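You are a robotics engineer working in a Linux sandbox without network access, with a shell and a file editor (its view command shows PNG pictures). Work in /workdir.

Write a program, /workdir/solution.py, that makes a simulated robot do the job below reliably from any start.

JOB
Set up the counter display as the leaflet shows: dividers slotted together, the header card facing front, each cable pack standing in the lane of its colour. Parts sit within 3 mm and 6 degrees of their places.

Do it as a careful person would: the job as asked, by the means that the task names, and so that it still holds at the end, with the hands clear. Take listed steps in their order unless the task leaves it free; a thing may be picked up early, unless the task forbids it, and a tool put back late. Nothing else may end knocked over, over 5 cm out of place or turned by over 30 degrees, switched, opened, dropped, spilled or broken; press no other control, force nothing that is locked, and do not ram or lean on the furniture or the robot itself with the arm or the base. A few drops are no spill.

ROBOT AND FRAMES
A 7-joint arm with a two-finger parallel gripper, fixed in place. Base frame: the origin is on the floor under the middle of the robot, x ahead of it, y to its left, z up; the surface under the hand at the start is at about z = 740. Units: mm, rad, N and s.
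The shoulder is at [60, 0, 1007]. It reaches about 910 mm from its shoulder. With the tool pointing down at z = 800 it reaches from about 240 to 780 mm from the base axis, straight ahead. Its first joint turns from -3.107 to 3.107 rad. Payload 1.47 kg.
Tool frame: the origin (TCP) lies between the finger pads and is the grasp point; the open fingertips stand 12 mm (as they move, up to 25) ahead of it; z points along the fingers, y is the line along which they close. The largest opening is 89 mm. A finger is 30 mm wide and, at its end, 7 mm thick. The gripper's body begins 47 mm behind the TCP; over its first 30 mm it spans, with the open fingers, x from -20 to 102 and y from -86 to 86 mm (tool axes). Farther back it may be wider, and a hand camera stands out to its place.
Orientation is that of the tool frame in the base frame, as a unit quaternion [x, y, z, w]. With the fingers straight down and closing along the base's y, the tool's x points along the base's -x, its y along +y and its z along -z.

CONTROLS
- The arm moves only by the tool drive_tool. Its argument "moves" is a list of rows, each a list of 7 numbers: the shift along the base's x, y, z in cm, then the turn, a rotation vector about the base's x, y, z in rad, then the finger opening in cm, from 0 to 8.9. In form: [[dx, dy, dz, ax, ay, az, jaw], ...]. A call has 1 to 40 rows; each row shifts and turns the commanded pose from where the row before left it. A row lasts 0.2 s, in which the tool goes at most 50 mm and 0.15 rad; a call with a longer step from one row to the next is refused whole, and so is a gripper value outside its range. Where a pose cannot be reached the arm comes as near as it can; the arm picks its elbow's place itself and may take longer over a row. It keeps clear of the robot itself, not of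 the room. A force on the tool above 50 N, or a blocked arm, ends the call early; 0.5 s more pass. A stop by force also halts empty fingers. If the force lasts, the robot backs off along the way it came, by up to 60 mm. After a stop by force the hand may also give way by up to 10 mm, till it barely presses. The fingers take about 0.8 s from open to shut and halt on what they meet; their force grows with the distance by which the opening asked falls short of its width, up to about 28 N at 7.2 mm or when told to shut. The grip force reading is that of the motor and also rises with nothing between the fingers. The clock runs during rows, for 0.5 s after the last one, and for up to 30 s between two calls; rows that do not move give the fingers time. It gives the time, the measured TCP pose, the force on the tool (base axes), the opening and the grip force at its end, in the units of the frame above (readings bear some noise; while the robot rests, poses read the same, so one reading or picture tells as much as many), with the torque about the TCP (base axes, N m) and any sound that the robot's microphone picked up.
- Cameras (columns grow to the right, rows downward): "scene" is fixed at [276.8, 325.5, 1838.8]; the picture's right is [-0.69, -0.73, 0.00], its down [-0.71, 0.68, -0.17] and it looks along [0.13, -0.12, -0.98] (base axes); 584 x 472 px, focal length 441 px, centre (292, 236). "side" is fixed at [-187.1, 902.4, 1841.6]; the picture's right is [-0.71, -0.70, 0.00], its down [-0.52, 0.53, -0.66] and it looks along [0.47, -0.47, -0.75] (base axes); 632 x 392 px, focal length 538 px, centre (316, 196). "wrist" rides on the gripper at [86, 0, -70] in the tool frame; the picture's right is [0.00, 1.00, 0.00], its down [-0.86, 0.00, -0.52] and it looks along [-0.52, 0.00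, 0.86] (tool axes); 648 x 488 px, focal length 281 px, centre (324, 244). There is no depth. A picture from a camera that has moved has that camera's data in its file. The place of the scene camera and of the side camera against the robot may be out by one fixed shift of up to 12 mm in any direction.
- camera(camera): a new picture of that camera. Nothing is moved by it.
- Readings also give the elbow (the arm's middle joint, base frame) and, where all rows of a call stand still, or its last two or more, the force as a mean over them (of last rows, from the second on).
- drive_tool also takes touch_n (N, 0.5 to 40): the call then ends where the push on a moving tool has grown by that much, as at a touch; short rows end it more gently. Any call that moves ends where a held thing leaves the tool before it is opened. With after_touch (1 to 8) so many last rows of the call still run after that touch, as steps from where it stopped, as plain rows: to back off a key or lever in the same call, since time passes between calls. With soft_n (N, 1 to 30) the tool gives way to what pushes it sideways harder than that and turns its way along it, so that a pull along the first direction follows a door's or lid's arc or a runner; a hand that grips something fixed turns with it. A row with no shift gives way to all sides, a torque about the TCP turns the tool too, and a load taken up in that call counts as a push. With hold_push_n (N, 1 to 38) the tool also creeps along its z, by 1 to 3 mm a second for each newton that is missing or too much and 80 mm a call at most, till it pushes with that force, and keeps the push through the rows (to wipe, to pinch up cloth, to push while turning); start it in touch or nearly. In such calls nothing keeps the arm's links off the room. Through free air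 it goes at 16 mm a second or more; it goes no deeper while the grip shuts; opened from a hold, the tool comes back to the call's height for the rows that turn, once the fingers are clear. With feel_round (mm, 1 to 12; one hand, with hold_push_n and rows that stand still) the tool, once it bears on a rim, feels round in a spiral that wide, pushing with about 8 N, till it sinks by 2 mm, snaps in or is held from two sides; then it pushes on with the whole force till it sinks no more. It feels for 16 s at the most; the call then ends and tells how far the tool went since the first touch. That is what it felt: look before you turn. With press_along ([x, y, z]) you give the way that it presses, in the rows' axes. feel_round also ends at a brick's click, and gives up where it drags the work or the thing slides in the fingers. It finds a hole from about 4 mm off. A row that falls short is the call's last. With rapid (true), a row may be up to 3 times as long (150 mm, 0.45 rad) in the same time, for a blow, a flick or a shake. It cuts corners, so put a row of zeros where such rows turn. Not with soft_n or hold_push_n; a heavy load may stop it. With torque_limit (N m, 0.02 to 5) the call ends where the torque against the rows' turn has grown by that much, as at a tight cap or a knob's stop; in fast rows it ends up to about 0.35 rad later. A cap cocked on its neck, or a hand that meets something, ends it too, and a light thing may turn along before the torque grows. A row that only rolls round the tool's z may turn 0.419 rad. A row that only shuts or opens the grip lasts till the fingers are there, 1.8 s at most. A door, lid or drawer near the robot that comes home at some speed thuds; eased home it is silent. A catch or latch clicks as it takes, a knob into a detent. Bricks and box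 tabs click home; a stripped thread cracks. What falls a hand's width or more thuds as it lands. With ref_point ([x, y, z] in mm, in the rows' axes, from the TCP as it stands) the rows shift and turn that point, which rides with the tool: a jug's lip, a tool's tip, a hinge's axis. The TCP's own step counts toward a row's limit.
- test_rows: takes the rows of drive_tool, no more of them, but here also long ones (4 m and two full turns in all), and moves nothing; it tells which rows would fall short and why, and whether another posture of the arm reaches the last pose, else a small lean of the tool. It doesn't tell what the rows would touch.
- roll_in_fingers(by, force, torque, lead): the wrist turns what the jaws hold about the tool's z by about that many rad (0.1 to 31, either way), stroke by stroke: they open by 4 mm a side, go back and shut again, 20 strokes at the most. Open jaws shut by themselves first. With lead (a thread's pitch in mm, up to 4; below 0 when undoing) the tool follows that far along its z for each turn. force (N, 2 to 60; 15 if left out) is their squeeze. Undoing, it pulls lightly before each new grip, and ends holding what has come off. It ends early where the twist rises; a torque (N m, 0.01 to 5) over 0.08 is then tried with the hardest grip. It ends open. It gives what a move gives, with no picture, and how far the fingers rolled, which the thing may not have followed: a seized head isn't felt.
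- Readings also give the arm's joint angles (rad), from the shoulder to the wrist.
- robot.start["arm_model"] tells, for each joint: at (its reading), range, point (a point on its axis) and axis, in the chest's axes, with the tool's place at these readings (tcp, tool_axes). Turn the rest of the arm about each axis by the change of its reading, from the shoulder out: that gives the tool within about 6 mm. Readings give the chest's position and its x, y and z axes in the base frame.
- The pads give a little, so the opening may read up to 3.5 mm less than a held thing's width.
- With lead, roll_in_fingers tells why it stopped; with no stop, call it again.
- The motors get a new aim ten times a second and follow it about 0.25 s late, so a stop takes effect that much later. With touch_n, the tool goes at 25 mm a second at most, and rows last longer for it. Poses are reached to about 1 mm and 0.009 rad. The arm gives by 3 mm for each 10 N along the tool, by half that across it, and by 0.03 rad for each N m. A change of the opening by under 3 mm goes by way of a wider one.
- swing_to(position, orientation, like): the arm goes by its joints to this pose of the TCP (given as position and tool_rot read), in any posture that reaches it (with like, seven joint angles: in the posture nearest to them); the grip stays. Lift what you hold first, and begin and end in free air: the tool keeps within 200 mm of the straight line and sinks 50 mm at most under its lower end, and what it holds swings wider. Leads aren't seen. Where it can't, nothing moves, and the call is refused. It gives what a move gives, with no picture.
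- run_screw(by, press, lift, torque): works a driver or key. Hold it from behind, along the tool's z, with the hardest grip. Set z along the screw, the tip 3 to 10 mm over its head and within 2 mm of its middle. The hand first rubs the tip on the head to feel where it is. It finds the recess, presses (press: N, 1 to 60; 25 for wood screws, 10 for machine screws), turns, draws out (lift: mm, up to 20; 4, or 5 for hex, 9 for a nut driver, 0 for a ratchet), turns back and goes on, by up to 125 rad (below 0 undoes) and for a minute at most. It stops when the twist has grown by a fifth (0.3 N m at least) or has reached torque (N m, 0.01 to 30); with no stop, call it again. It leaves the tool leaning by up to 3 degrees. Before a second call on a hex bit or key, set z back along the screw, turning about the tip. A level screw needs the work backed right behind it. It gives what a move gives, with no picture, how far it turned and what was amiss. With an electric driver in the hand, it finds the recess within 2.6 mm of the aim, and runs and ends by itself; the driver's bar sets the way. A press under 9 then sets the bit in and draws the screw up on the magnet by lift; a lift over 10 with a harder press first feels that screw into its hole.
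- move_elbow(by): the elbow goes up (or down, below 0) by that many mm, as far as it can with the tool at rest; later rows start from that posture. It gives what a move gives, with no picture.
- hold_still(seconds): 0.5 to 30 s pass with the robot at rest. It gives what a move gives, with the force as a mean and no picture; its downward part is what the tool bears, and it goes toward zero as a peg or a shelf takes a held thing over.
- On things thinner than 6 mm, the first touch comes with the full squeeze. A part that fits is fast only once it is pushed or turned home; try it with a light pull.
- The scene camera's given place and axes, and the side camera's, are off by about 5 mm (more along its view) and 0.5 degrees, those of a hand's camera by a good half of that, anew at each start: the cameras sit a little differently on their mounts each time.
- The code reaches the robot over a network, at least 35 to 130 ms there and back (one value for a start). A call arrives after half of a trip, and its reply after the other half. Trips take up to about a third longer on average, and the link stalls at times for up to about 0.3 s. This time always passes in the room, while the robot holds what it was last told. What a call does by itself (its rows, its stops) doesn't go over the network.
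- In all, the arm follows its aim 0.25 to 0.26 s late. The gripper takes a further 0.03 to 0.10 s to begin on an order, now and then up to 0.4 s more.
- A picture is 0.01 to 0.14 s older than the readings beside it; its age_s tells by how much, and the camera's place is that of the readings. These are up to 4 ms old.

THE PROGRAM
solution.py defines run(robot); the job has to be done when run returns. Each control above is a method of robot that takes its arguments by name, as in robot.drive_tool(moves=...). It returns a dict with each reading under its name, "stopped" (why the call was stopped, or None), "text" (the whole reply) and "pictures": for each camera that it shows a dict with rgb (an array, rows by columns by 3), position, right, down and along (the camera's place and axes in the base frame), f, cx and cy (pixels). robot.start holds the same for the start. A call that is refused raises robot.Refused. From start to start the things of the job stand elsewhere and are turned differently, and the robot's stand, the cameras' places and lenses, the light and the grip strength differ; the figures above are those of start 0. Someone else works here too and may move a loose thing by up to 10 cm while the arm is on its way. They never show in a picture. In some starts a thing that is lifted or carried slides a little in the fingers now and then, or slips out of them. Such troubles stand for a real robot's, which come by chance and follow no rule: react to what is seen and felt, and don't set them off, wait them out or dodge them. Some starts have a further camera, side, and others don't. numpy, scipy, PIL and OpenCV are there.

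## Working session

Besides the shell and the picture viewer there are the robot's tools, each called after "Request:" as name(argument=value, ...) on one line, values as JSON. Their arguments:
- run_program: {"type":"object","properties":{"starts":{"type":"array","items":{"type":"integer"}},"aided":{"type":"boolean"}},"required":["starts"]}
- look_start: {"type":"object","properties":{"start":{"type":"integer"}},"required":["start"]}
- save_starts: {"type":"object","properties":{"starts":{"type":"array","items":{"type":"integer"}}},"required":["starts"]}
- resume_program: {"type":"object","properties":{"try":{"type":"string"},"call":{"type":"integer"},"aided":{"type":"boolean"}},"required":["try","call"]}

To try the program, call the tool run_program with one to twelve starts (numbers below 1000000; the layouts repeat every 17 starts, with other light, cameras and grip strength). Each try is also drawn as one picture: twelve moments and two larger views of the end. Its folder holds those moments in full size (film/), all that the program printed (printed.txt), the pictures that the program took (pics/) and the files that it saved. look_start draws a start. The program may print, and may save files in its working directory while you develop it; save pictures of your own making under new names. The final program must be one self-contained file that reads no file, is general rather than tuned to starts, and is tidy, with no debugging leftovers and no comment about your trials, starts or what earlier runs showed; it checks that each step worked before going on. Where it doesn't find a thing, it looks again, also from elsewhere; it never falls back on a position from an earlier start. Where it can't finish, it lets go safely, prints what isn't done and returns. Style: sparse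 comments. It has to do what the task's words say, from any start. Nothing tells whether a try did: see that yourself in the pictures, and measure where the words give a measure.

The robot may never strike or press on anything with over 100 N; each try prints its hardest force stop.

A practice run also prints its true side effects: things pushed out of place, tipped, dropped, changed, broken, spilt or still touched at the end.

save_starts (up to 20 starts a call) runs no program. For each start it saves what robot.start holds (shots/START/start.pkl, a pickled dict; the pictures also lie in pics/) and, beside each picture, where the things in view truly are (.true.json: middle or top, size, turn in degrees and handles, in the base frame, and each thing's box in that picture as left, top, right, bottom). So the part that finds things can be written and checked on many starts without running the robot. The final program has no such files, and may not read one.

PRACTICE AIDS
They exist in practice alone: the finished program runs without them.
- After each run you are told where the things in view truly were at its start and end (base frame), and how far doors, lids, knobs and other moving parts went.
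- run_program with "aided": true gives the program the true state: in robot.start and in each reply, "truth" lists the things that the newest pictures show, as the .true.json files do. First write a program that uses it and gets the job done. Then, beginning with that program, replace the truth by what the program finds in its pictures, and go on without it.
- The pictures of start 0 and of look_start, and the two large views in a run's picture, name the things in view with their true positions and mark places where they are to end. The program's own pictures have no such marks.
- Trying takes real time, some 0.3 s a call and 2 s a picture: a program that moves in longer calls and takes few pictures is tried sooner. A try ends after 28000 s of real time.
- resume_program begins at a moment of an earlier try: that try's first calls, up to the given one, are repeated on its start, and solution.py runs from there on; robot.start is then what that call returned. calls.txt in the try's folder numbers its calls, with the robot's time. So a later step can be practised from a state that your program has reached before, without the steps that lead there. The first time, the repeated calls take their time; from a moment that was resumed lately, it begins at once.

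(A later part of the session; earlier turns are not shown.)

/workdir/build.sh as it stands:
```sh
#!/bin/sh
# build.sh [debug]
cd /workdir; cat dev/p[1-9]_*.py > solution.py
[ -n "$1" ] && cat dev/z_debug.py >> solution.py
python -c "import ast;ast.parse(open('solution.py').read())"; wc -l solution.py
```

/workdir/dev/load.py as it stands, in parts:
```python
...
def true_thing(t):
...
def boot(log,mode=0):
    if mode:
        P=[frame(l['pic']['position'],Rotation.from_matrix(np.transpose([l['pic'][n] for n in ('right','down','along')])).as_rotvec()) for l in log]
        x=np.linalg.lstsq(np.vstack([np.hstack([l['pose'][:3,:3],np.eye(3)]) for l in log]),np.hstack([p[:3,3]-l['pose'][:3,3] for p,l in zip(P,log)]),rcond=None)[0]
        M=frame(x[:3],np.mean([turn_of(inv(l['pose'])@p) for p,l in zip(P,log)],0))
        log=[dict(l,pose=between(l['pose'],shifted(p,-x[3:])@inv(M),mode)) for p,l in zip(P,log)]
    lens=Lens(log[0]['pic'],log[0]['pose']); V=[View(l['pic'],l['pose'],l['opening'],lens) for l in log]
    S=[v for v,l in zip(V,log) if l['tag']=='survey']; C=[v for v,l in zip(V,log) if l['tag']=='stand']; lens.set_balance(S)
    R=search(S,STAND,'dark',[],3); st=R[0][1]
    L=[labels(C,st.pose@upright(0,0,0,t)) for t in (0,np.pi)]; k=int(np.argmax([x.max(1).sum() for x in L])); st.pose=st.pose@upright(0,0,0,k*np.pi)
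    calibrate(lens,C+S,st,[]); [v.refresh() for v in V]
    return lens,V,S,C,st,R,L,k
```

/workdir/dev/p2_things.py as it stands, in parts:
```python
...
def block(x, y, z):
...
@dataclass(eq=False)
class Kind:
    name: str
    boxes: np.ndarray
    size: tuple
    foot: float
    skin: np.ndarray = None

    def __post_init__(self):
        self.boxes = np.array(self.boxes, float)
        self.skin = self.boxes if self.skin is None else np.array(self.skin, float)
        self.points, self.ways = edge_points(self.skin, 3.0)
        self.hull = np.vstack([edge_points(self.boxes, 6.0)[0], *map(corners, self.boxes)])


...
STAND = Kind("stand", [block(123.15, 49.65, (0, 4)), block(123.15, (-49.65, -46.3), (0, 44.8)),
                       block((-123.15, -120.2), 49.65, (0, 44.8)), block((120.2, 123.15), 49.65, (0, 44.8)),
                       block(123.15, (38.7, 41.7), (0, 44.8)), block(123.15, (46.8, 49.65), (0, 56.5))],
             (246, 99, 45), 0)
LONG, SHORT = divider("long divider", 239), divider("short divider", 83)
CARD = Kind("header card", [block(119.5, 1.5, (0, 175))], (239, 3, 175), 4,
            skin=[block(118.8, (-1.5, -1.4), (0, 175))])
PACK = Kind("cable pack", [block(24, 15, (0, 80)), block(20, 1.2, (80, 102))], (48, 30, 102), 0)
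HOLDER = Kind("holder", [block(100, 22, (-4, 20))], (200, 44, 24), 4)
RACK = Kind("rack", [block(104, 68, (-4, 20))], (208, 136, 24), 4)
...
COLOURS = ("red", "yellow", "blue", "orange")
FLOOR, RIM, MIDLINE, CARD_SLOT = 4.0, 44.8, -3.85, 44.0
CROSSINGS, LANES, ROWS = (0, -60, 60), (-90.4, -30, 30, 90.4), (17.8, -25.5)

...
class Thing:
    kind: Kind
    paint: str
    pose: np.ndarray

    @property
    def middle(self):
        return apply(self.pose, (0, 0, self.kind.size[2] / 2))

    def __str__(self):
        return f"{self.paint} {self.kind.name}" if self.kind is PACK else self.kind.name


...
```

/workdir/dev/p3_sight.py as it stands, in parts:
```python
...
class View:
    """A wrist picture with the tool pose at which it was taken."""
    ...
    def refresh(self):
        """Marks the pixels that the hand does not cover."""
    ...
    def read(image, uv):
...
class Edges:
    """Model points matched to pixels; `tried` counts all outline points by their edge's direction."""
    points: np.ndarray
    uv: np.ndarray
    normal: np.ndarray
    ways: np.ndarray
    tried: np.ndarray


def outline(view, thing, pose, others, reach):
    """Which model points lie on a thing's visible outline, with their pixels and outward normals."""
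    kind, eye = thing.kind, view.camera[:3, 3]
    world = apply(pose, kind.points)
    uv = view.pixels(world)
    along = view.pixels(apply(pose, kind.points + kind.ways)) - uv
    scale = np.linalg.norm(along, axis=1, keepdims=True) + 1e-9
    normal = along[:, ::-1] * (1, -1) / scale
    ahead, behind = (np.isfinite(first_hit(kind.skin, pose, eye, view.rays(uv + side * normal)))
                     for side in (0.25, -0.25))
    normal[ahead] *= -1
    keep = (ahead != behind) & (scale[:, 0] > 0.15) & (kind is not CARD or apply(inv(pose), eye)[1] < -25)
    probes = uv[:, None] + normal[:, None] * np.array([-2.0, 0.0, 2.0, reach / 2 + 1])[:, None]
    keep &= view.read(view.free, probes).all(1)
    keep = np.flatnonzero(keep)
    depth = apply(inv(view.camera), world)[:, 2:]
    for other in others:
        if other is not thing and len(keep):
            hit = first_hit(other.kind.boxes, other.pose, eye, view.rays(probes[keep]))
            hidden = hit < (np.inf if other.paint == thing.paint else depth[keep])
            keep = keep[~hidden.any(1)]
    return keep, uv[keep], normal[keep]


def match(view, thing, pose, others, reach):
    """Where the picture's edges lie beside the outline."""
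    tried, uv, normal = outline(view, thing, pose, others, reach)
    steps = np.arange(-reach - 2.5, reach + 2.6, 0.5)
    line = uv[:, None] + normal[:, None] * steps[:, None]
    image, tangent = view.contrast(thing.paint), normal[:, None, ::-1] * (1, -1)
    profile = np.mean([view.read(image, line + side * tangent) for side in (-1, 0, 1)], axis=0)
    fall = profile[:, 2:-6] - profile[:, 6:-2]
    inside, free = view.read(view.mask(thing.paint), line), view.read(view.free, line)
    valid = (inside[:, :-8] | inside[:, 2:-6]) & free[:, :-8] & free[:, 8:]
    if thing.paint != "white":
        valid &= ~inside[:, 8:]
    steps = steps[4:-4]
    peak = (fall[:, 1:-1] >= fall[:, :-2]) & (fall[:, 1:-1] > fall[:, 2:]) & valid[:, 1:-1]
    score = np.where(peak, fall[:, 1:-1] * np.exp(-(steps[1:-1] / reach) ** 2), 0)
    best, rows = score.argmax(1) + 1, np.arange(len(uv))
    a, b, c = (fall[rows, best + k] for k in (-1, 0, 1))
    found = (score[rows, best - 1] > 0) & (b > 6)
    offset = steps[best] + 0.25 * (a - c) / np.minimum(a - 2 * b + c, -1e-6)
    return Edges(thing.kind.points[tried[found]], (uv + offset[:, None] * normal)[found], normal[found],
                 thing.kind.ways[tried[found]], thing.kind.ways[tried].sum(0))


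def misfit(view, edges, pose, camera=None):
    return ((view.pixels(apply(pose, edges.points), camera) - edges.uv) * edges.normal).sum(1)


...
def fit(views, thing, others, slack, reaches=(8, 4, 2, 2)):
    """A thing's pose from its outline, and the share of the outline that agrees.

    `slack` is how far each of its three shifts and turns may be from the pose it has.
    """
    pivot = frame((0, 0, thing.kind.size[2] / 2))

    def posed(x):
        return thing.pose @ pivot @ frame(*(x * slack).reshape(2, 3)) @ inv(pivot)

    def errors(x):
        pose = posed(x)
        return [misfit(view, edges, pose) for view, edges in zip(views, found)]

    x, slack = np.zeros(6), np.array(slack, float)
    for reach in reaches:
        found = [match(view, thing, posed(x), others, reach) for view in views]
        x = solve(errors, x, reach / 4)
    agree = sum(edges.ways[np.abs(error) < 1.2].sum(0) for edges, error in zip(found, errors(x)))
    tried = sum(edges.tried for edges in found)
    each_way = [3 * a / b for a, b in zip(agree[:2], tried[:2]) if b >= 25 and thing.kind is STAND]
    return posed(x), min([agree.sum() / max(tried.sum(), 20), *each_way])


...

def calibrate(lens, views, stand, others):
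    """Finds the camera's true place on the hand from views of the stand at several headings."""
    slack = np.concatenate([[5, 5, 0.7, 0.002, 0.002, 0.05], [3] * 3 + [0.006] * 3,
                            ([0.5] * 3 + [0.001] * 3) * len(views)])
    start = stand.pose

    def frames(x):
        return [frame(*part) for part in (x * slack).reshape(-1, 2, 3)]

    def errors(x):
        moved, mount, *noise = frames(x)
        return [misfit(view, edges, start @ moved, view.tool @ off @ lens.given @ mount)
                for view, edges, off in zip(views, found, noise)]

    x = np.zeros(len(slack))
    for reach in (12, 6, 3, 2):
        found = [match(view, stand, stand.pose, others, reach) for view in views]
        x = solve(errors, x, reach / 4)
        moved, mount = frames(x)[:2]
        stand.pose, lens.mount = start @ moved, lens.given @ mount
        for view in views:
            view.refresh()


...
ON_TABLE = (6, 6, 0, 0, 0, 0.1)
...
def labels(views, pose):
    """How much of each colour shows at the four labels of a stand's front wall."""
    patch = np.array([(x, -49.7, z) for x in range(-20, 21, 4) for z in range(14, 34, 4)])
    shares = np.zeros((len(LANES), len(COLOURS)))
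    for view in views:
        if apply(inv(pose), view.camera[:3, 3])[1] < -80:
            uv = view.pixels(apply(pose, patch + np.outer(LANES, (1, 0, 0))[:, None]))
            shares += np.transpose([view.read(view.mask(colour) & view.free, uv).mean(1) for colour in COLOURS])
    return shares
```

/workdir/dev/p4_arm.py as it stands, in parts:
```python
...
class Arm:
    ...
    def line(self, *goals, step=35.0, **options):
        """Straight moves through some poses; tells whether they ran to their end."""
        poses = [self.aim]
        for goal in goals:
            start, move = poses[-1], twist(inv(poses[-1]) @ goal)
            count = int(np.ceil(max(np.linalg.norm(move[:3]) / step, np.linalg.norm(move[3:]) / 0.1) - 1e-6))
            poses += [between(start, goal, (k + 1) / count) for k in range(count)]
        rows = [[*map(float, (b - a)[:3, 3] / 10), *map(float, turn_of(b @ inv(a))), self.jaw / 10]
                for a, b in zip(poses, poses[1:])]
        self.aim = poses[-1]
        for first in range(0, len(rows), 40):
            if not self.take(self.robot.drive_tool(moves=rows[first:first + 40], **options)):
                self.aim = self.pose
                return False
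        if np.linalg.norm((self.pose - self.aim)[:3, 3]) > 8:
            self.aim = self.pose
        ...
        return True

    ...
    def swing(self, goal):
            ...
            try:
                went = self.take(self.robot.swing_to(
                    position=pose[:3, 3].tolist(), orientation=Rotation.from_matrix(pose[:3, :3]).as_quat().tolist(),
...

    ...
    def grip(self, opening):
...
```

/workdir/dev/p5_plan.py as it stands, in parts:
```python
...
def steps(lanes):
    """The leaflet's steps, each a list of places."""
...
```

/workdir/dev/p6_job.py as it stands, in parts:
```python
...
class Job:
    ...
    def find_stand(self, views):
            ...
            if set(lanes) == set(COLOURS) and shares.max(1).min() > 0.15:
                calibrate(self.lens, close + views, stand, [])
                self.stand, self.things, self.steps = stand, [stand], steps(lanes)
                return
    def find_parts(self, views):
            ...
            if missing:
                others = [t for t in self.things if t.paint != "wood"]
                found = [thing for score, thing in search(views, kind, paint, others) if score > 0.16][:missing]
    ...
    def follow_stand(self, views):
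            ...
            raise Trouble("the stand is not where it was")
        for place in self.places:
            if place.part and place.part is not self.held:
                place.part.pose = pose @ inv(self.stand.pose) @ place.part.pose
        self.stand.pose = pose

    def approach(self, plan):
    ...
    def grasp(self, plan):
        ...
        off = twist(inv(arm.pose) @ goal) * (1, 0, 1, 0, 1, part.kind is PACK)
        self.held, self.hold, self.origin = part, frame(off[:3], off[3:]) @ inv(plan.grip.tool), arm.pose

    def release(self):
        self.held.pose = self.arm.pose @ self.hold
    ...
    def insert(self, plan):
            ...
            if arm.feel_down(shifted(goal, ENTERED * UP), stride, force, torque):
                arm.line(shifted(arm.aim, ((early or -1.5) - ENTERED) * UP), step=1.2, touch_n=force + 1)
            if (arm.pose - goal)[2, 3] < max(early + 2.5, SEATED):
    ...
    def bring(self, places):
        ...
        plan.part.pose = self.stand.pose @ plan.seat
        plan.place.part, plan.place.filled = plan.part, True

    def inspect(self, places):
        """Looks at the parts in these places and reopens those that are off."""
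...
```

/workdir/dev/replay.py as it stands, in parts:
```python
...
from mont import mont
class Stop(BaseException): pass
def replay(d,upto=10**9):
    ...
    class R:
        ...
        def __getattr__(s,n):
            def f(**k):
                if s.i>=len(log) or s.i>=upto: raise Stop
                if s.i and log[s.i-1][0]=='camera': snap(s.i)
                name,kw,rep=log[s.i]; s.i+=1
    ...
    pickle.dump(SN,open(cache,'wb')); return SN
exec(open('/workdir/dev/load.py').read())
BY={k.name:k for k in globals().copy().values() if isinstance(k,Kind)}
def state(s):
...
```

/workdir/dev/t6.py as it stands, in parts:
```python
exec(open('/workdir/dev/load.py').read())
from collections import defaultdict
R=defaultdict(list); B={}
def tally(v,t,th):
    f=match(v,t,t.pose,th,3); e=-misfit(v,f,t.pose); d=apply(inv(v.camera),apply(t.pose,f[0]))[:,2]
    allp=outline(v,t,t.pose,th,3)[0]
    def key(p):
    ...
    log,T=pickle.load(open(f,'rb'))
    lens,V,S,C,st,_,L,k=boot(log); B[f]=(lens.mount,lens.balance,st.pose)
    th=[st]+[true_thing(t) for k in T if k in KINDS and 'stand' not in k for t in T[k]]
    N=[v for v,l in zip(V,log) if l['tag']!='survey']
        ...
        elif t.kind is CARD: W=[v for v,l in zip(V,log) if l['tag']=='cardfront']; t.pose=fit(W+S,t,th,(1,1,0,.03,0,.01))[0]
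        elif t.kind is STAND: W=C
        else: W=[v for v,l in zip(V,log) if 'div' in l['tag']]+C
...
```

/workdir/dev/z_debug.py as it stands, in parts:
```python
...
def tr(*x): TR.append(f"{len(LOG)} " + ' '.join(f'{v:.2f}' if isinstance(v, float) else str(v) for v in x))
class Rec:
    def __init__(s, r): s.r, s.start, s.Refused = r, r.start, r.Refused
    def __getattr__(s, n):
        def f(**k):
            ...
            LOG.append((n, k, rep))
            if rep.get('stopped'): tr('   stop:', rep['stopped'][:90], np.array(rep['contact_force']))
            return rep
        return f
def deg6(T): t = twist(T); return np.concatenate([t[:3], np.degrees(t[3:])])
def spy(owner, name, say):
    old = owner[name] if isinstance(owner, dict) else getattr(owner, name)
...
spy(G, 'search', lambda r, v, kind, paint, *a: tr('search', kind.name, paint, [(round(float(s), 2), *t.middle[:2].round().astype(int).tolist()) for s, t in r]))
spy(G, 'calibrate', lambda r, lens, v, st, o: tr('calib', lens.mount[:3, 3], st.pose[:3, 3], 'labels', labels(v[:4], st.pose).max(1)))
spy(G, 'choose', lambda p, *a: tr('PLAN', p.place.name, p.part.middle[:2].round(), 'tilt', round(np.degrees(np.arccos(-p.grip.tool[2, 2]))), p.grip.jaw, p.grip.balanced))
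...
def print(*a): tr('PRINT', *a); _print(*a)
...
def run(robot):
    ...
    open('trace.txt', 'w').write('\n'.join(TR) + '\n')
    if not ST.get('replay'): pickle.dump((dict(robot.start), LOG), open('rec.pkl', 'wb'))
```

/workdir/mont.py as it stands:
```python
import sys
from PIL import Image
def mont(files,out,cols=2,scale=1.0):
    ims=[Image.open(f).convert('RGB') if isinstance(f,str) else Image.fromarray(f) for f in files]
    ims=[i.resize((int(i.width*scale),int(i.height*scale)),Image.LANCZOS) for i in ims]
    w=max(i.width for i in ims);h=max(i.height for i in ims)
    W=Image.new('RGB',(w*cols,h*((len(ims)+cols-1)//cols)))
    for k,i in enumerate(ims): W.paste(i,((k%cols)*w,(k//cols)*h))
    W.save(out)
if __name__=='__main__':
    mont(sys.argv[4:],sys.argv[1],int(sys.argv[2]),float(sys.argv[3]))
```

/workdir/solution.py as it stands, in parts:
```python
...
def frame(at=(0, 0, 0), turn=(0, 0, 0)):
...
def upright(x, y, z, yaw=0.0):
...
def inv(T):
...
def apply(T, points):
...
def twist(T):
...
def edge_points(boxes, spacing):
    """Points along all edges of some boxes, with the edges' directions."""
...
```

View /tmp/a.png

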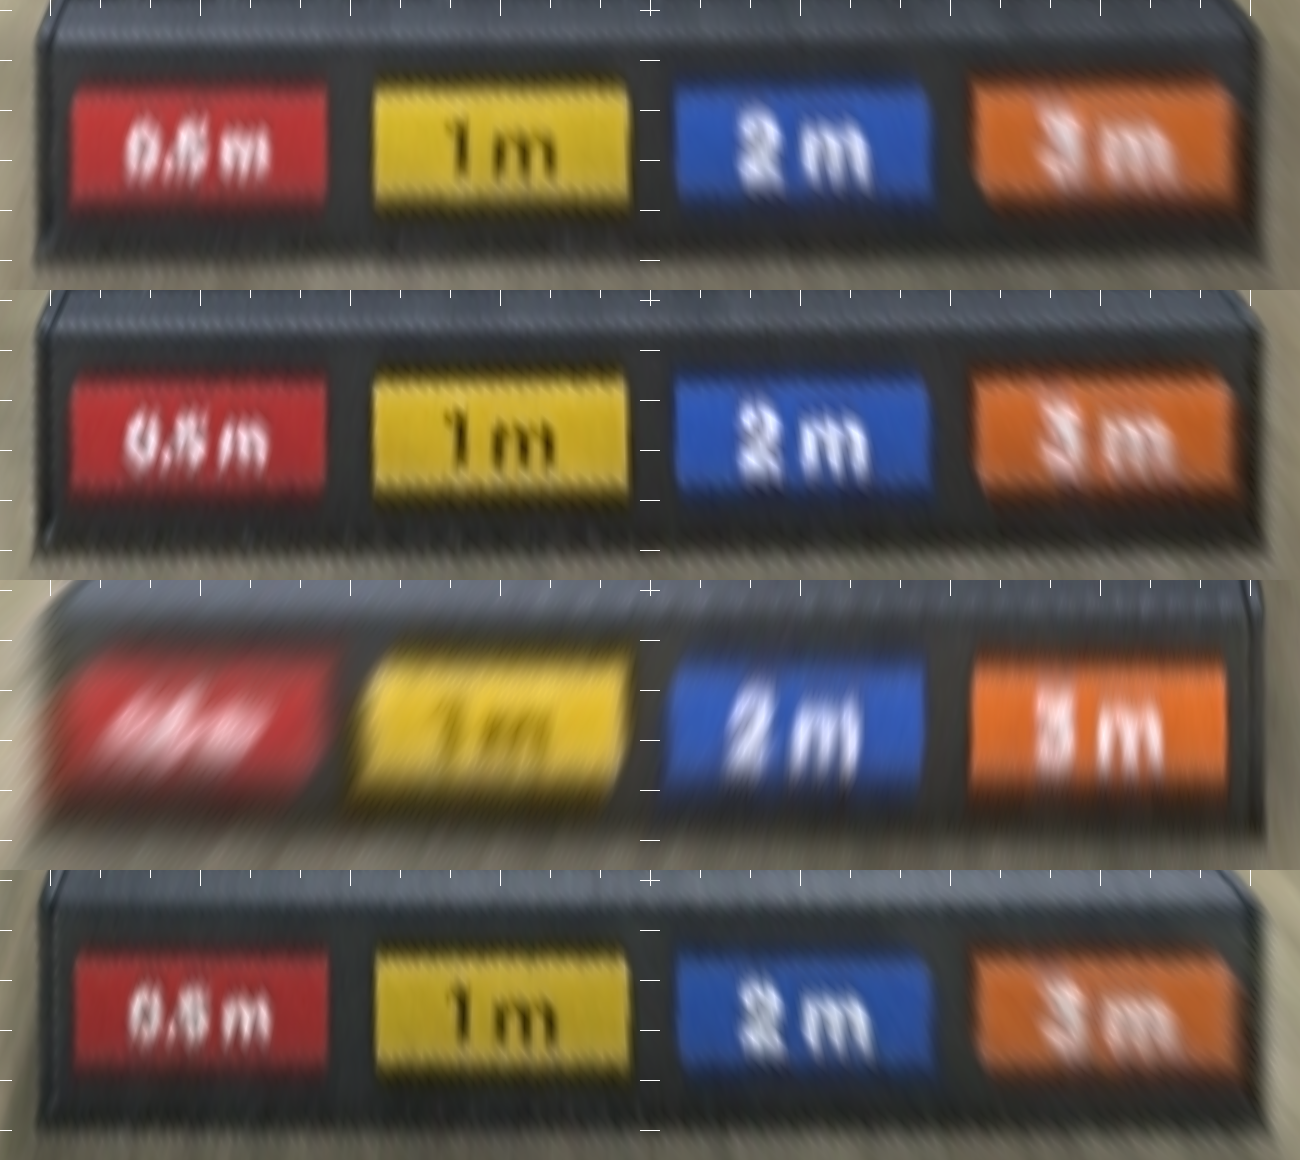

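```bash
cd /workdir && python - <<'E'
p='dev/p2_things.py'; s=open(p).read()
s=s.replace('''    skin: np.ndarray = None

    def __post_init__(self):
        self.boxes = np.array(self.boxes, float)
        self.skin = self.boxes if self.skin is None else np.array(self.skin, float)
        self.points, self.ways = edge_points(self.skin, 3.0)
''','''    face: np.ndarray = None
    clear_above: float = -1.0

    def __post_init__(self):
        self.boxes = np.array(self.boxes, float)
        self.skin = self.boxes if self.face is None else self.face[None]
        points, ways = edge_points(self.skin, 3.0)
        self.points, self.ways = (part[points[:, 2] > self.clear_above] for part in (points, ways))
''')
s=s.replace('''class Kind:
''','''class Kind:
    """A shape made of boxes. Its outline is used above `clear_above`, or that of its printed `face` alone."""
''')
s=s.replace("(246, 99, 45), 0)","(246, 99, 45), 0, clear_above=30)")
s=s.replace('''(239, 3, 175), 4,
            skin=[block(118.8, (-1.5, -1.4), (0, 175))])''','''(239, 3, 175), 4,
            face=block(118.8, (-1.5, -1.4), (0, 175)))
LABEL = Kind("label", [block(25.5, 0.05, (0, 25))], (51, 0, 25), 0, face=block(25.5, 0.05, (0, 25)))''')
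s=s.replace("(-90.4, -30, 30, 90.4)","(-90, -30, 30, 90)")
open(p,'w').write(s)
p='dev/p3_sight.py'; s=open(p).read()
s=s.replace("(kind is not CARD or apply(inv(pose), eye)[1] < -25)","(kind.face is None or apply(inv(pose), eye)[1] < -25)")
s=s.replace("        if other is not thing and len(keep):","        if other is not thing and len(keep) and (kind, other.kind) != (LABEL, STAND):")
s=s.replace('''def misfit(''','''def match_all(view, thing, pose, others, reach):
    """The same for a thing together with those that ride on it."""
    parts = []
    for member in (thing, *thing.riders):
        offset = inv(thing.pose) @ member.pose
        edges = match(view, member, pose @ offset, others, reach)
        turn = np.abs(offset[:3, :3]).round().T
        parts.append((apply(offset, edges.points), edges.uv, edges.normal, edges.ways @ turn, edges.tried @ turn))
    return Edges(*map(np.concatenate, zip(*parts)))


def misfit(''')
s=s.replace("thing.kind.ways[tried].sum(0))","thing.kind.ways[tried])")
s=s.replace('''    """Model points matched to pixels; `tried` counts all outline points by their edge's direction."""''','''    """Model points matched to pixels, their edges' directions, and those of all points tried."""''')
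s=s.replace("tried = sum(edges.tried for edges in found)","tried = sum(edges.tried.sum(0) for edges in found)")
s=s.replace("found = [match(view, thing, posed(x), others, reach) for view in views]","found = [match_all(view, thing, posed(x), others, reach) for view in views]")
s=s.replace("found = [match(view, stand, stand.pose, others, reach) for view in views]","found = [match_all(view, stand, stand.pose, others, reach) for view in views]")
s=s.replace("        stand.pose, lens.mount = start @ moved, lens.given @ mount\n","        stand.move(start @ moved)\n        lens.mount = lens.given @ mount\n")
s=s.replace("def calibrate(lens, views, stand, others):","def calibrate(lens, views, stand):").replace("match_all(view, stand, stand.pose, others, reach)","match_all(view, stand, stand.pose, [], reach)")
open(p,'w').write(s)
p='dev/p2_things.py'; s=open(p).read()
s=s.replace('''    pose: np.ndarray

    @property''','''    pose: np.ndarray
    riders: tuple = ()

    def move(self, pose):
        for rider in self.riders:
            rider.pose = pose @ inv(self.pose) @ rider.pose
        self.pose = pose

    @property''')
open(p,'w').write(s)
p='dev/load.py'; s=open(p).read()
s=s.replace("    calibrate(lens,C+S,st,[]);","    st.riders=[Thing(LABEL,c,st.pose@frame((x,-49.75,10.5))) for x,c in zip(LANES,COLOURS)]\n    calibrate(lens,C+S,st);")
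open(p,'w').write(s)
p='dev/t6.py'; s=open(p).read()
s=s.replace("f[0]","f.points").replace("allp=outline(v,t,t.pose,th,3)[0]","allp=t.kind.points[outline(v,t,t.pose,th,3)[0]]").replace("th=[st]+[","th=[st]+st.riders+[").replace("elif t.kind is STAND","elif t.kind in (STAND,LABEL)")
s=s.replace("B[f]=(lens.mount,lens.balance,st.pose)","B[f]=(lens.mount,lens.balance,st.pose); print(f[9:16],lens.mount[:3,3],deg6(inv(true_thing(T['display stand'][0]).pose)@st.pose))")
s=s.replace("R=defaultdict","def deg6(T): t = twist(T); return np.concatenate([t[:3], np.degrees(t[3:])])\nR=defaultdict")
open(p,'w').write(s)
E
time python dev/t6.py
```

```text
start17 [ 87.99  -0.45 -69.38] [ 0.56  0.09 -0.03 -0.05  0.03  0.54]
start19 [ 82.78   0.21 -65.88] [-0.33  0.11 -0.06  0.07  0.02  0.16]
start20 [ 85.6   -4.21 -69.77] [ 0.16  0.22 -0.18  0.01 -0.02 -0.29]
start22 [ 90.23  -0.02 -74.9 ] [ 0.15  0.57 -0.57 -0.04  0.03  0.55]
start24 [ 87.81   2.05 -67.02] [-0.22 -0.1   0.   -0.04 -0.    0.31]
start25 [ 85.66   1.96 -64.47] [ 0.58  0.09  0.02 -0.04 -0.03  0.24]
start27 [ 87.11   0.49 -67.12] [ 0.24  0.01 -0.11  0.07 -0.04 -0.17]
start30 [ 85.39  -1.24 -68.72] [ 0.16  0.01 -0.2   0.07 -0.    0.43]
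start33 [ 89.39  -0.25 -69.7 ] [-0.23  0.19 -0.15 -0.05  0.04 -0.11]
('cable', '*', '1.2', '102.0') 678 of 736 px -0.31 sd 0.95 mm -0.26
('cable', '*', '15.0', '0.0') 2197 of 2868 px -0.30 sd 0.81 mm -0.30
('cable', '*', '15.0', '80.0') 2425 of 2800 px -1.12 sd 0.90 mm -0.94
('cable', '20.0', '*', '102.0') 131 of 149 px -0.93 sd 0.90 mm -0.72
('cable', '20.0', '1.2', '*') 558 of 642 px -0.12 sd 0.88 mm -0.10
('cable', '24.0', '*', '0.0') 1426 of 1541 px -0.09 sd 0.73 mm -0.09
('cable', '24.0', '*', '80.0') 1621 of 1973 px -0.81 sd 0.99 mm -0.67
('cable', '24.0', '15.0', '*') 8791 of 10131 px -0.36 sd 0.71 mm -0.33
('heade', '*', '1.4', '175.0') 503 of 514 px -0.28 sd 0.32 mm -0.23
('heade', '*', '1.5', '175.0') 501 of 512 px -0.18 sd 0.32 mm -0.15
('heade', '118.8', '1.4', '*') 720 of 1044 px -0.05 sd 0.47 mm -0.06
('heade', '118.8', '1.5', '*') 722 of 1044 px -0.10 sd 0.47 mm -0.12
('label', '*', '0.0', '0.0') 1171 of 1496 px -0.55 sd 0.70 mm -0.47
('label', '*', '0.0', '25.0') 1415 of 1490 px -0.15 sd 0.45 mm -0.12
('label', '25.5', '0.0', '*') 1176 of 1393 px -0.06 sd 0.63 mm -0.05
('long ', '*', '1.5', '0.0') 890 of 3495 px -0.18 sd 1.18 mm -0.19
('long ', '*', '1.5', '3.0') 656 of 689 px 0.12 sd 0.63 mm 0.10
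('long ', '*', '1.5', '52.0') 6806 of 6994 px -0.23 sd 0.85 mm -0.19
('long ', '116.5', '1.5', '*') 289 of 319 px 0.18 sd 0.61 mm 0.19
('long ', '119.5', '*', '52.0') 27 of 27 px -1.08 sd 0.70 mm -0.90
('long ', '119.5', '1.5', '*') 1001 of 1156 px -0.02 sd 0.99 mm -0.02
('short', '*', '1.5', '0.0') 684 of 3274 px 0.05 sd 1.39 mm 0.04
('short', '*', '1.5', '3.0') 678 of 999 px 0.14 sd 1.19 mm 0.12
('short', '*', '1.5', '52.0') 7814 of 8026 px -0.26 sd 0.95 mm -0.24
('short', '38.5', '1.5', '*') 1145 of 1502 px 0.07 sd 0.96 mm 0.06
('short', '41.5', '*', '52.0') 115 of 120 px -0.88 sd 0.75 mm -0.71
('short', '41.5', '1.5', '*') 2502 of 4444 px -0.28 sd 1.06 mm -0.25
('stand', '*', '-49.6', '44.8') 1960 of 1986 px 0.06 sd 0.31 mm 0.05
('stand', '*', '49.6', '56.5') 1780 of 1913 px -0.22 sd 0.33 mm -0.19
('stand', '123.2', '*', '44.8') 1808 of 1902 px -0.10 sd 0.45 mm -0.09
('stand', '123.2', '-49.6', '*') 208 of 308 px -0.26 sd 0.57 mm -0.19
('stand', '123.2', '46.8', '*') 76 of 166 px 0.16 sd 1.05 mm 0.11
('stand', '123.2', '49.6', '*') 192 of 427 px -0.34 sd 0.93 mm -0.26
real	3m20.982s
user	3m31.377s
sys	0m3.617s
```

```bash
cd /workdir && python - <<'E'
p='dev/p2_things.py'; s=open(p).read()
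s=s.replace("[block(24, 15, (0, 80)), block(20, 1.2, (80, 102))]","[block(23.75, 14.75, (0.2, 79.1)), block(19.9, 1.1, (79.1, 101.6))]")
s=s.replace("(46.8, 49.65), (0, 56.5))]","(46.8, 49.5), (0, 56.5))]")
s=s.replace("[block(25.5, 0.05, (0, 25))], (51, 0, 25), 0, face=block(25.5, 0.05, (0, 25)))","[block(25.5, 0.05, (11.3, 35.3))], (51, 0, 35), 0, face=block(25.5, 0.05, (11.3, 35.3)))")
open(p,'w').write(s)
p='dev/load.py'; s=open(p).read()
s=s.replace("-49.75,10.5","-49.75,0")
open(p,'w').write(s)
E
cat > /tmp/v4.py <<'E'
exec(open('/workdir/dev/replay.py').read())
def deg6(T): t = twist(T); return np.concatenate([t[:3], np.degrees(t[3:])])
SN=replay('011_start19'); K=list(SN)
v,th=state(SN[45]); lens=v.lens; st=th[0]; P0=st.pose.copy()
labs=[Thing(LABEL,c,st.pose@frame((x,-49.75,0))) for x,c in zip(LANES,COLOURS)]; st.riders=labs
V=[View(SN[c]['pic'],SN[c]['pose'],SN[c]['opening'],lens) for c in K[:11]]
calibrate(lens,V,st); print(lens.mount[:3,3],deg6(inv(P0)@st.pose))
for c in K[19:76]:
    s=SN[c]; v,th=state(s); v.lens=lens; v.refresh()
    if np.linalg.norm(s['pose'][:2,3]-st.pose[:2,3])>150: continue
    held=[t for t,x in zip(th,s['things']) if x[3]]
    inside=[t for t in th[1:] if t not in held and np.linalg.norm((t.pose-st.pose)[:2,3])<105 and t.paint=='white']
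    for t in inside:
        x=apply(inv(st.pose),t.pose[:3,3])[0]; t.pose=st.pose@(upright(0,MIDLINE,4) if t.kind is LONG else upright(round(x/60)*60,MIDLINE,4,np.pi/2))
    oth=[st]+labs+th[1:]; out=f'{c} {str(held[0])[:6] if held else "-":6} z{s["pose"][2,3]:.0f}'
    for r in (labs,labs+inside):
        st.riders=r; pose,sh=fit([v],st,oth,ON_TABLE); out+=f'  {sh:.2f} {deg6(inv(P0)@pose)[[0,1,5]].round(1)}'
    st.move(pose); print(out)
E
python /tmp/v4.py
```

```text
[ 83.5    0.33 -65.54] [-0.21  0.23  0.21 -0.04  0.01  0.07]
56 long d z1077  0.95 [-0.4 -0.1  0.1]  0.95 [-0.4 -0.1  0.1]
58 long d z868  0.95 [-0.5 -0.1  0.1]  0.95 [-0.5 -0.1  0.1]
83 -      z978  0.78 [-0.5 -0.3  0.1]  0.77 [-0.5 -0.4  0.1]
88 -      z978  0.78 [-0.  -0.2 -0.1]  0.80 [-0.  -0.5  0. ]
100 short  z1076  0.90 [-0.2 -0.3  0.1]  0.93 [-0.2 -0.2  0.2]
102 short  z874  0.92 [-0.8  0.6  0.2]  0.78 [-0.8  0.7  0.4]
116 short  z873  0.76 [-0.8  0.1  0. ]  0.81 [-0.7  0.2  0.2]
134 short  z875  0.89 [-0.6 -0.8 -0.2]  0.84 [-0.5 -0.7 -0. ]
152 short  z875  0.69 [-1.3 -1.4 -0.4]  0.79 [-1.  -1.2 -0.2]
165 short  z874  0.70 [-1.  -2.  -0.8]  0.69 [-1.  -2.1 -0.5]
193 short  z1076  0.87 [-1.3 -5.5 -1.2]  0.83 [-1.6 -5.6 -1.1]
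195 short  z874  0.87 [-1.8 -4.1 -1.2]  0.74 [-2.8 -4.  -1. ]
212 short  z875  0.82 [-1.9 -4.9 -1.2]  0.75 [-2.7 -4.8 -1. ]
226 short  z873  0.66 [-1.4 -4.6 -1.2]  0.73 [-2.8 -4.5 -1.1]
237 short  z873  0.62 [-1.4 -4.6 -1.2]  0.67 [-2.9 -4.5 -1.1]
253 short  z874  0.66 [-2.7 -6.5 -1.1]  0.74 [-3.1 -6.5 -1. ]
267 short  z875  0.66 [-2.3 -6.7 -1.2]  0.73 [-2.9 -6.6 -1. ]
279 short  z875  0.63 [-2.6 -6.7 -1.1]  0.72 [-3.  -6.6 -0.9]
294 short  z874  0.66 [-1.6 -6.7 -1. ]  0.73 [-3.3 -6.5 -0.9]
309 short  z874  0.66 [-3.7 -7.  -1.1]  0.74 [-4.1 -7.  -1. ]
325 short  z874  0.64 [-2.6 -6.8 -1.1]  0.58 [-4.2 -7.9 -1.1]
355 short  z1075  0.85 [ -2.2 -10.   -0.5]  0.90 [-2.2 -9.9 -0.4]
357 short  z872  0.64 [-1.8 -8.7 -0.3]  0.67 [-2.3 -8.2 -0.3]
371 short  z874  0.64 [-1.9 -8.5 -0.5]  0.57 [-2.9 -8.2 -0.5]
390 -      z980  0.76 [ -2.1 -10.2  -0.2]  0.75 [ -2.1 -10.2  -0.2]
394 -      z979  0.80 [ -2.7 -10.4  -0.4]  0.81 [ -2.6 -10.5  -0.4]
406 header z1078  0.96 [ -2.7 -10.2  -0.4]  0.87 [ -2.3 -10.2  -0.4]
408 header z986  1.00 [ -2.7 -10.4  -0.3]  0.82 [ -2.5 -10.3  -0.3]
432 -      z980  0.72 [ -3.  -10.4  -0.2]  0.80 [ -3.  -10.5  -0.2]
436 -      z979  0.78 [ -2.6 -10.6  -0.5]  0.84 [ -2.5 -10.8  -0.5]
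440 -      z991  0.95 [ -3.4 -10.4  -0.3]  0.90 [-3.1 -9.9 -0.4]
447 header z1079  0.96 [ -2.3 -10.6  -0.4]  0.91 [ -2.  -10.6  -0.4]
449 header z986  1.00 [ -3.2 -10.7  -0.3]  0.93 [ -2.9 -10.6  -0.4]
471 -      z978  0.73 [ -2.9 -10.7  -0.4]  0.79 [ -2.8 -10.7  -0.4]
475 -      z979  0.77 [ -2.5 -10.5  -0.5]  0.84 [ -2.5 -10.6  -0.5]
479 -      z993  0.96 [ -2.9 -10.6  -0.3]  0.96 [ -2.7 -10.   -0.4]
486 header z1079  0.96 [ -2.5 -11.1  -0.5]  0.60 [ -2.5 -10.9  -0.5]
488 header z986  0.86 [ -2.5 -10.1  -0.5]  0.89 [ -2.4 -10.1  -0.5]
499 header z987  0.99 [ -2.8 -10.4  -0.5]  0.81 [ -2.7 -10.2  -0.5]
523 -      z981  0.72 [ -3.4 -10.3  -0.4]  0.80 [ -3.4 -10.4  -0.4]
527 -      z979  0.79 [ -3.2 -10.2  -0.6]  0.85 [ -3.2 -10.3  -0.6]
540 blue c z1077  0.66 [ -2.6 -10.2  -0.6]  0.74 [-2.8 -9.9 -0.5]
542 blue c z927  0.75 [ -2.8 -10.   -0.5]  0.72 [ -2.4 -10.1  -0.5]
564 red ca z1078  0.56 [-2.9 -9.9 -0.5]  0.68 [-2.8 -9.5 -0.5]
566 red ca z930  0.79 [-3.1 -9.5 -0.6]  0.75 [-3.2 -9.5 -0.6]
583 orange z1078  0.61 [-1.9 -9.9 -0.6]  0.73 [-2.1 -9.6 -0.5]
585 orange z927  0.80 [-3.  -9.9 -0.5]  0.70 [-2.9 -9.9 -0.5]
603 yellow z1077  0.64 [ -3.1 -10.1  -0.6]  0.74 [-3.  -9.9 -0.6]
605 yellow z926  0.75 [-2.6 -9.7 -0.6]  0.75 [-2.7 -9.8 -0.6]
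```

```bash
cd /workdir && python - <<'E'
import numpy as np,collections
L=[l.split() for l in open('runs/011_start19/calls.txt')]; t=np.array([float(l[1]) for l in L]); d=np.diff(t,prepend=0)
for n in ('drive_tool','swing_to','camera'):
    x=d[[l[3]==n for l in L]]; print(n,len(x),x.sum().round(),np.percentile(x,(10,50,90,99)).round(1))
print(t[[44,87,393,526,622]])
p='dev/p6_job.py'; s=open(p).read()
s=s.replace('''                calibrate(self.lens, close + views, stand, [])
                self.stand, self.things, self.steps = stand, [stand], steps(lanes)''','''                stand.riders = [Thing(LABEL, colour, stand.pose @ frame((x, FRONT, 0))) for x, colour in zip(LANES, lanes)]
                calibrate(self.lens, close + views, stand)
                self.stand, self.things, self.steps = stand, [stand, *stand.riders], steps(lanes)''')
s=s.replace('''        for place in self.places:
            if place.part and place.part is not self.held:
                place.part.pose = pose @ inv(self.stand.pose) @ place.part.pose
        self.stand.pose = pose
''','''        self.stand.move(pose)
''')
s=s.replace('''        plan.place.part, plan.place.filled = plan.part, True
''','''        plan.place.part, plan.place.filled = plan.part, True
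        self.stand.riders.append(plan.part)
''')
s=s.replace('''        self.held, self.hold, self.origin = part, frame(off[:3], off[3:]) @ inv(plan.grip.tool), arm.pose
''','''        self.held, self.hold, self.origin = part, frame(off[:3], off[3:]) @ inv(plan.grip.tool), arm.pose
        self.stand.riders = [rider for rider in self.stand.riders if rider is not part]
''')
s=s.replace("(early or -1.5)","(early or -4)")
s=s.replace("others = [t for t in self.things if t.paint != \"wood\"]","others = [t for t in self.things if t.kind not in (RACK, HOLDER, LABEL)]")
open(p,'w').write(s)
p='dev/p2_things.py'; s=open(p).read()
s=s.replace("FLOOR, RIM, MIDLINE, CARD_SLOT = 4.0, 44.8, -3.85, 44.0","FLOOR, FRONT, MIDLINE, CARD_SLOT = 4.0, -49.75, -3.85, 44.0")
open(p,'w').write(s)
p='dev/p3_sight.py'; s=open(p).read()
s=s.replace('''    """The same for a thing together with those that ride on it."""''','''    """The same for a thing together with the labels and dividers that ride on it."""''')
s=s.replace("for member in (thing, *thing.riders):","for member in (thing, *(rider for rider in thing.riders if rider.kind in (LABEL, LONG, SHORT))):")
s=s.replace("(x, -49.7, z)","(x, FRONT, z)")
open(p,'w').write(s)
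p='dev/z_debug.py'; s=open(p).read()
s=s.replace("lambda r, lens, v, st, o:","lambda r, lens, v, st:").replace("rep['stopped'][:90]","rep['stopped'][8:60]")
s=s.replace('''            if rep.get('stopped'):''','''            if n == 'camera': ST['snap'] = len(LOG)
            if rep.get('stopped'):''')
s=s.replace('''        def f(**k):
''','''        def f(**k):
            snap()
''')
s=s.replace("class Rec:",'''SN = {}
def snap():
    i = ST.pop('snap', 0)
    if i:
        j = ST['job']; rep = LOG[i - 1][2]
        SN[i] = dict(pic=rep['pictures']['wrist'], truth=rep.get('truth'), pose=j.arm.pose, opening=j.arm.opening, mount=j.lens.mount, given=j.lens.given, balance=j.lens.balance, things=[(t.kind.name, t.paint, t.pose.copy(), t is j.held) for t in j.things])
class Rec:''')
s=s.replace("    if not ST.get('replay'): pickle.dump((dict(robot.start), LOG), open('rec.pkl', 'wb'))","    snap(); pickle.dump((dict(robot.start), LOG, SN), open('rec.pkl', 'wb'))")
open(p,'w').write(s)
p='dev/replay.py'; s=open(p).read()
a=s.index('class Stop'); b=s.index("exec(open('/workdir/dev/load.py')")
s=s[:a]+'''def record(d): return pickle.load(open(glob.glob(f'/workdir/runs/{d}')[0]+'/rec.pkl','rb'))
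def replay(d): return record(d)[2]
def deg6(T): t = twist(T); return np.concatenate([t[:3], np.degrees(t[3:])])
'''+s[b:]
open(p,'w').write(s)
E
./build.sh d
```

```text
drive_tool 785 1249.0 [0.8 1.2 2.4 6.2]
swing_to 99 246.0 [0.9 1.9 3.7 8.1]
camera 135 10.0 [0.  0.1 0.1 0.2]
[ 59.6 147.9 517.2 691.8 882.5]
1096 solution.py
```

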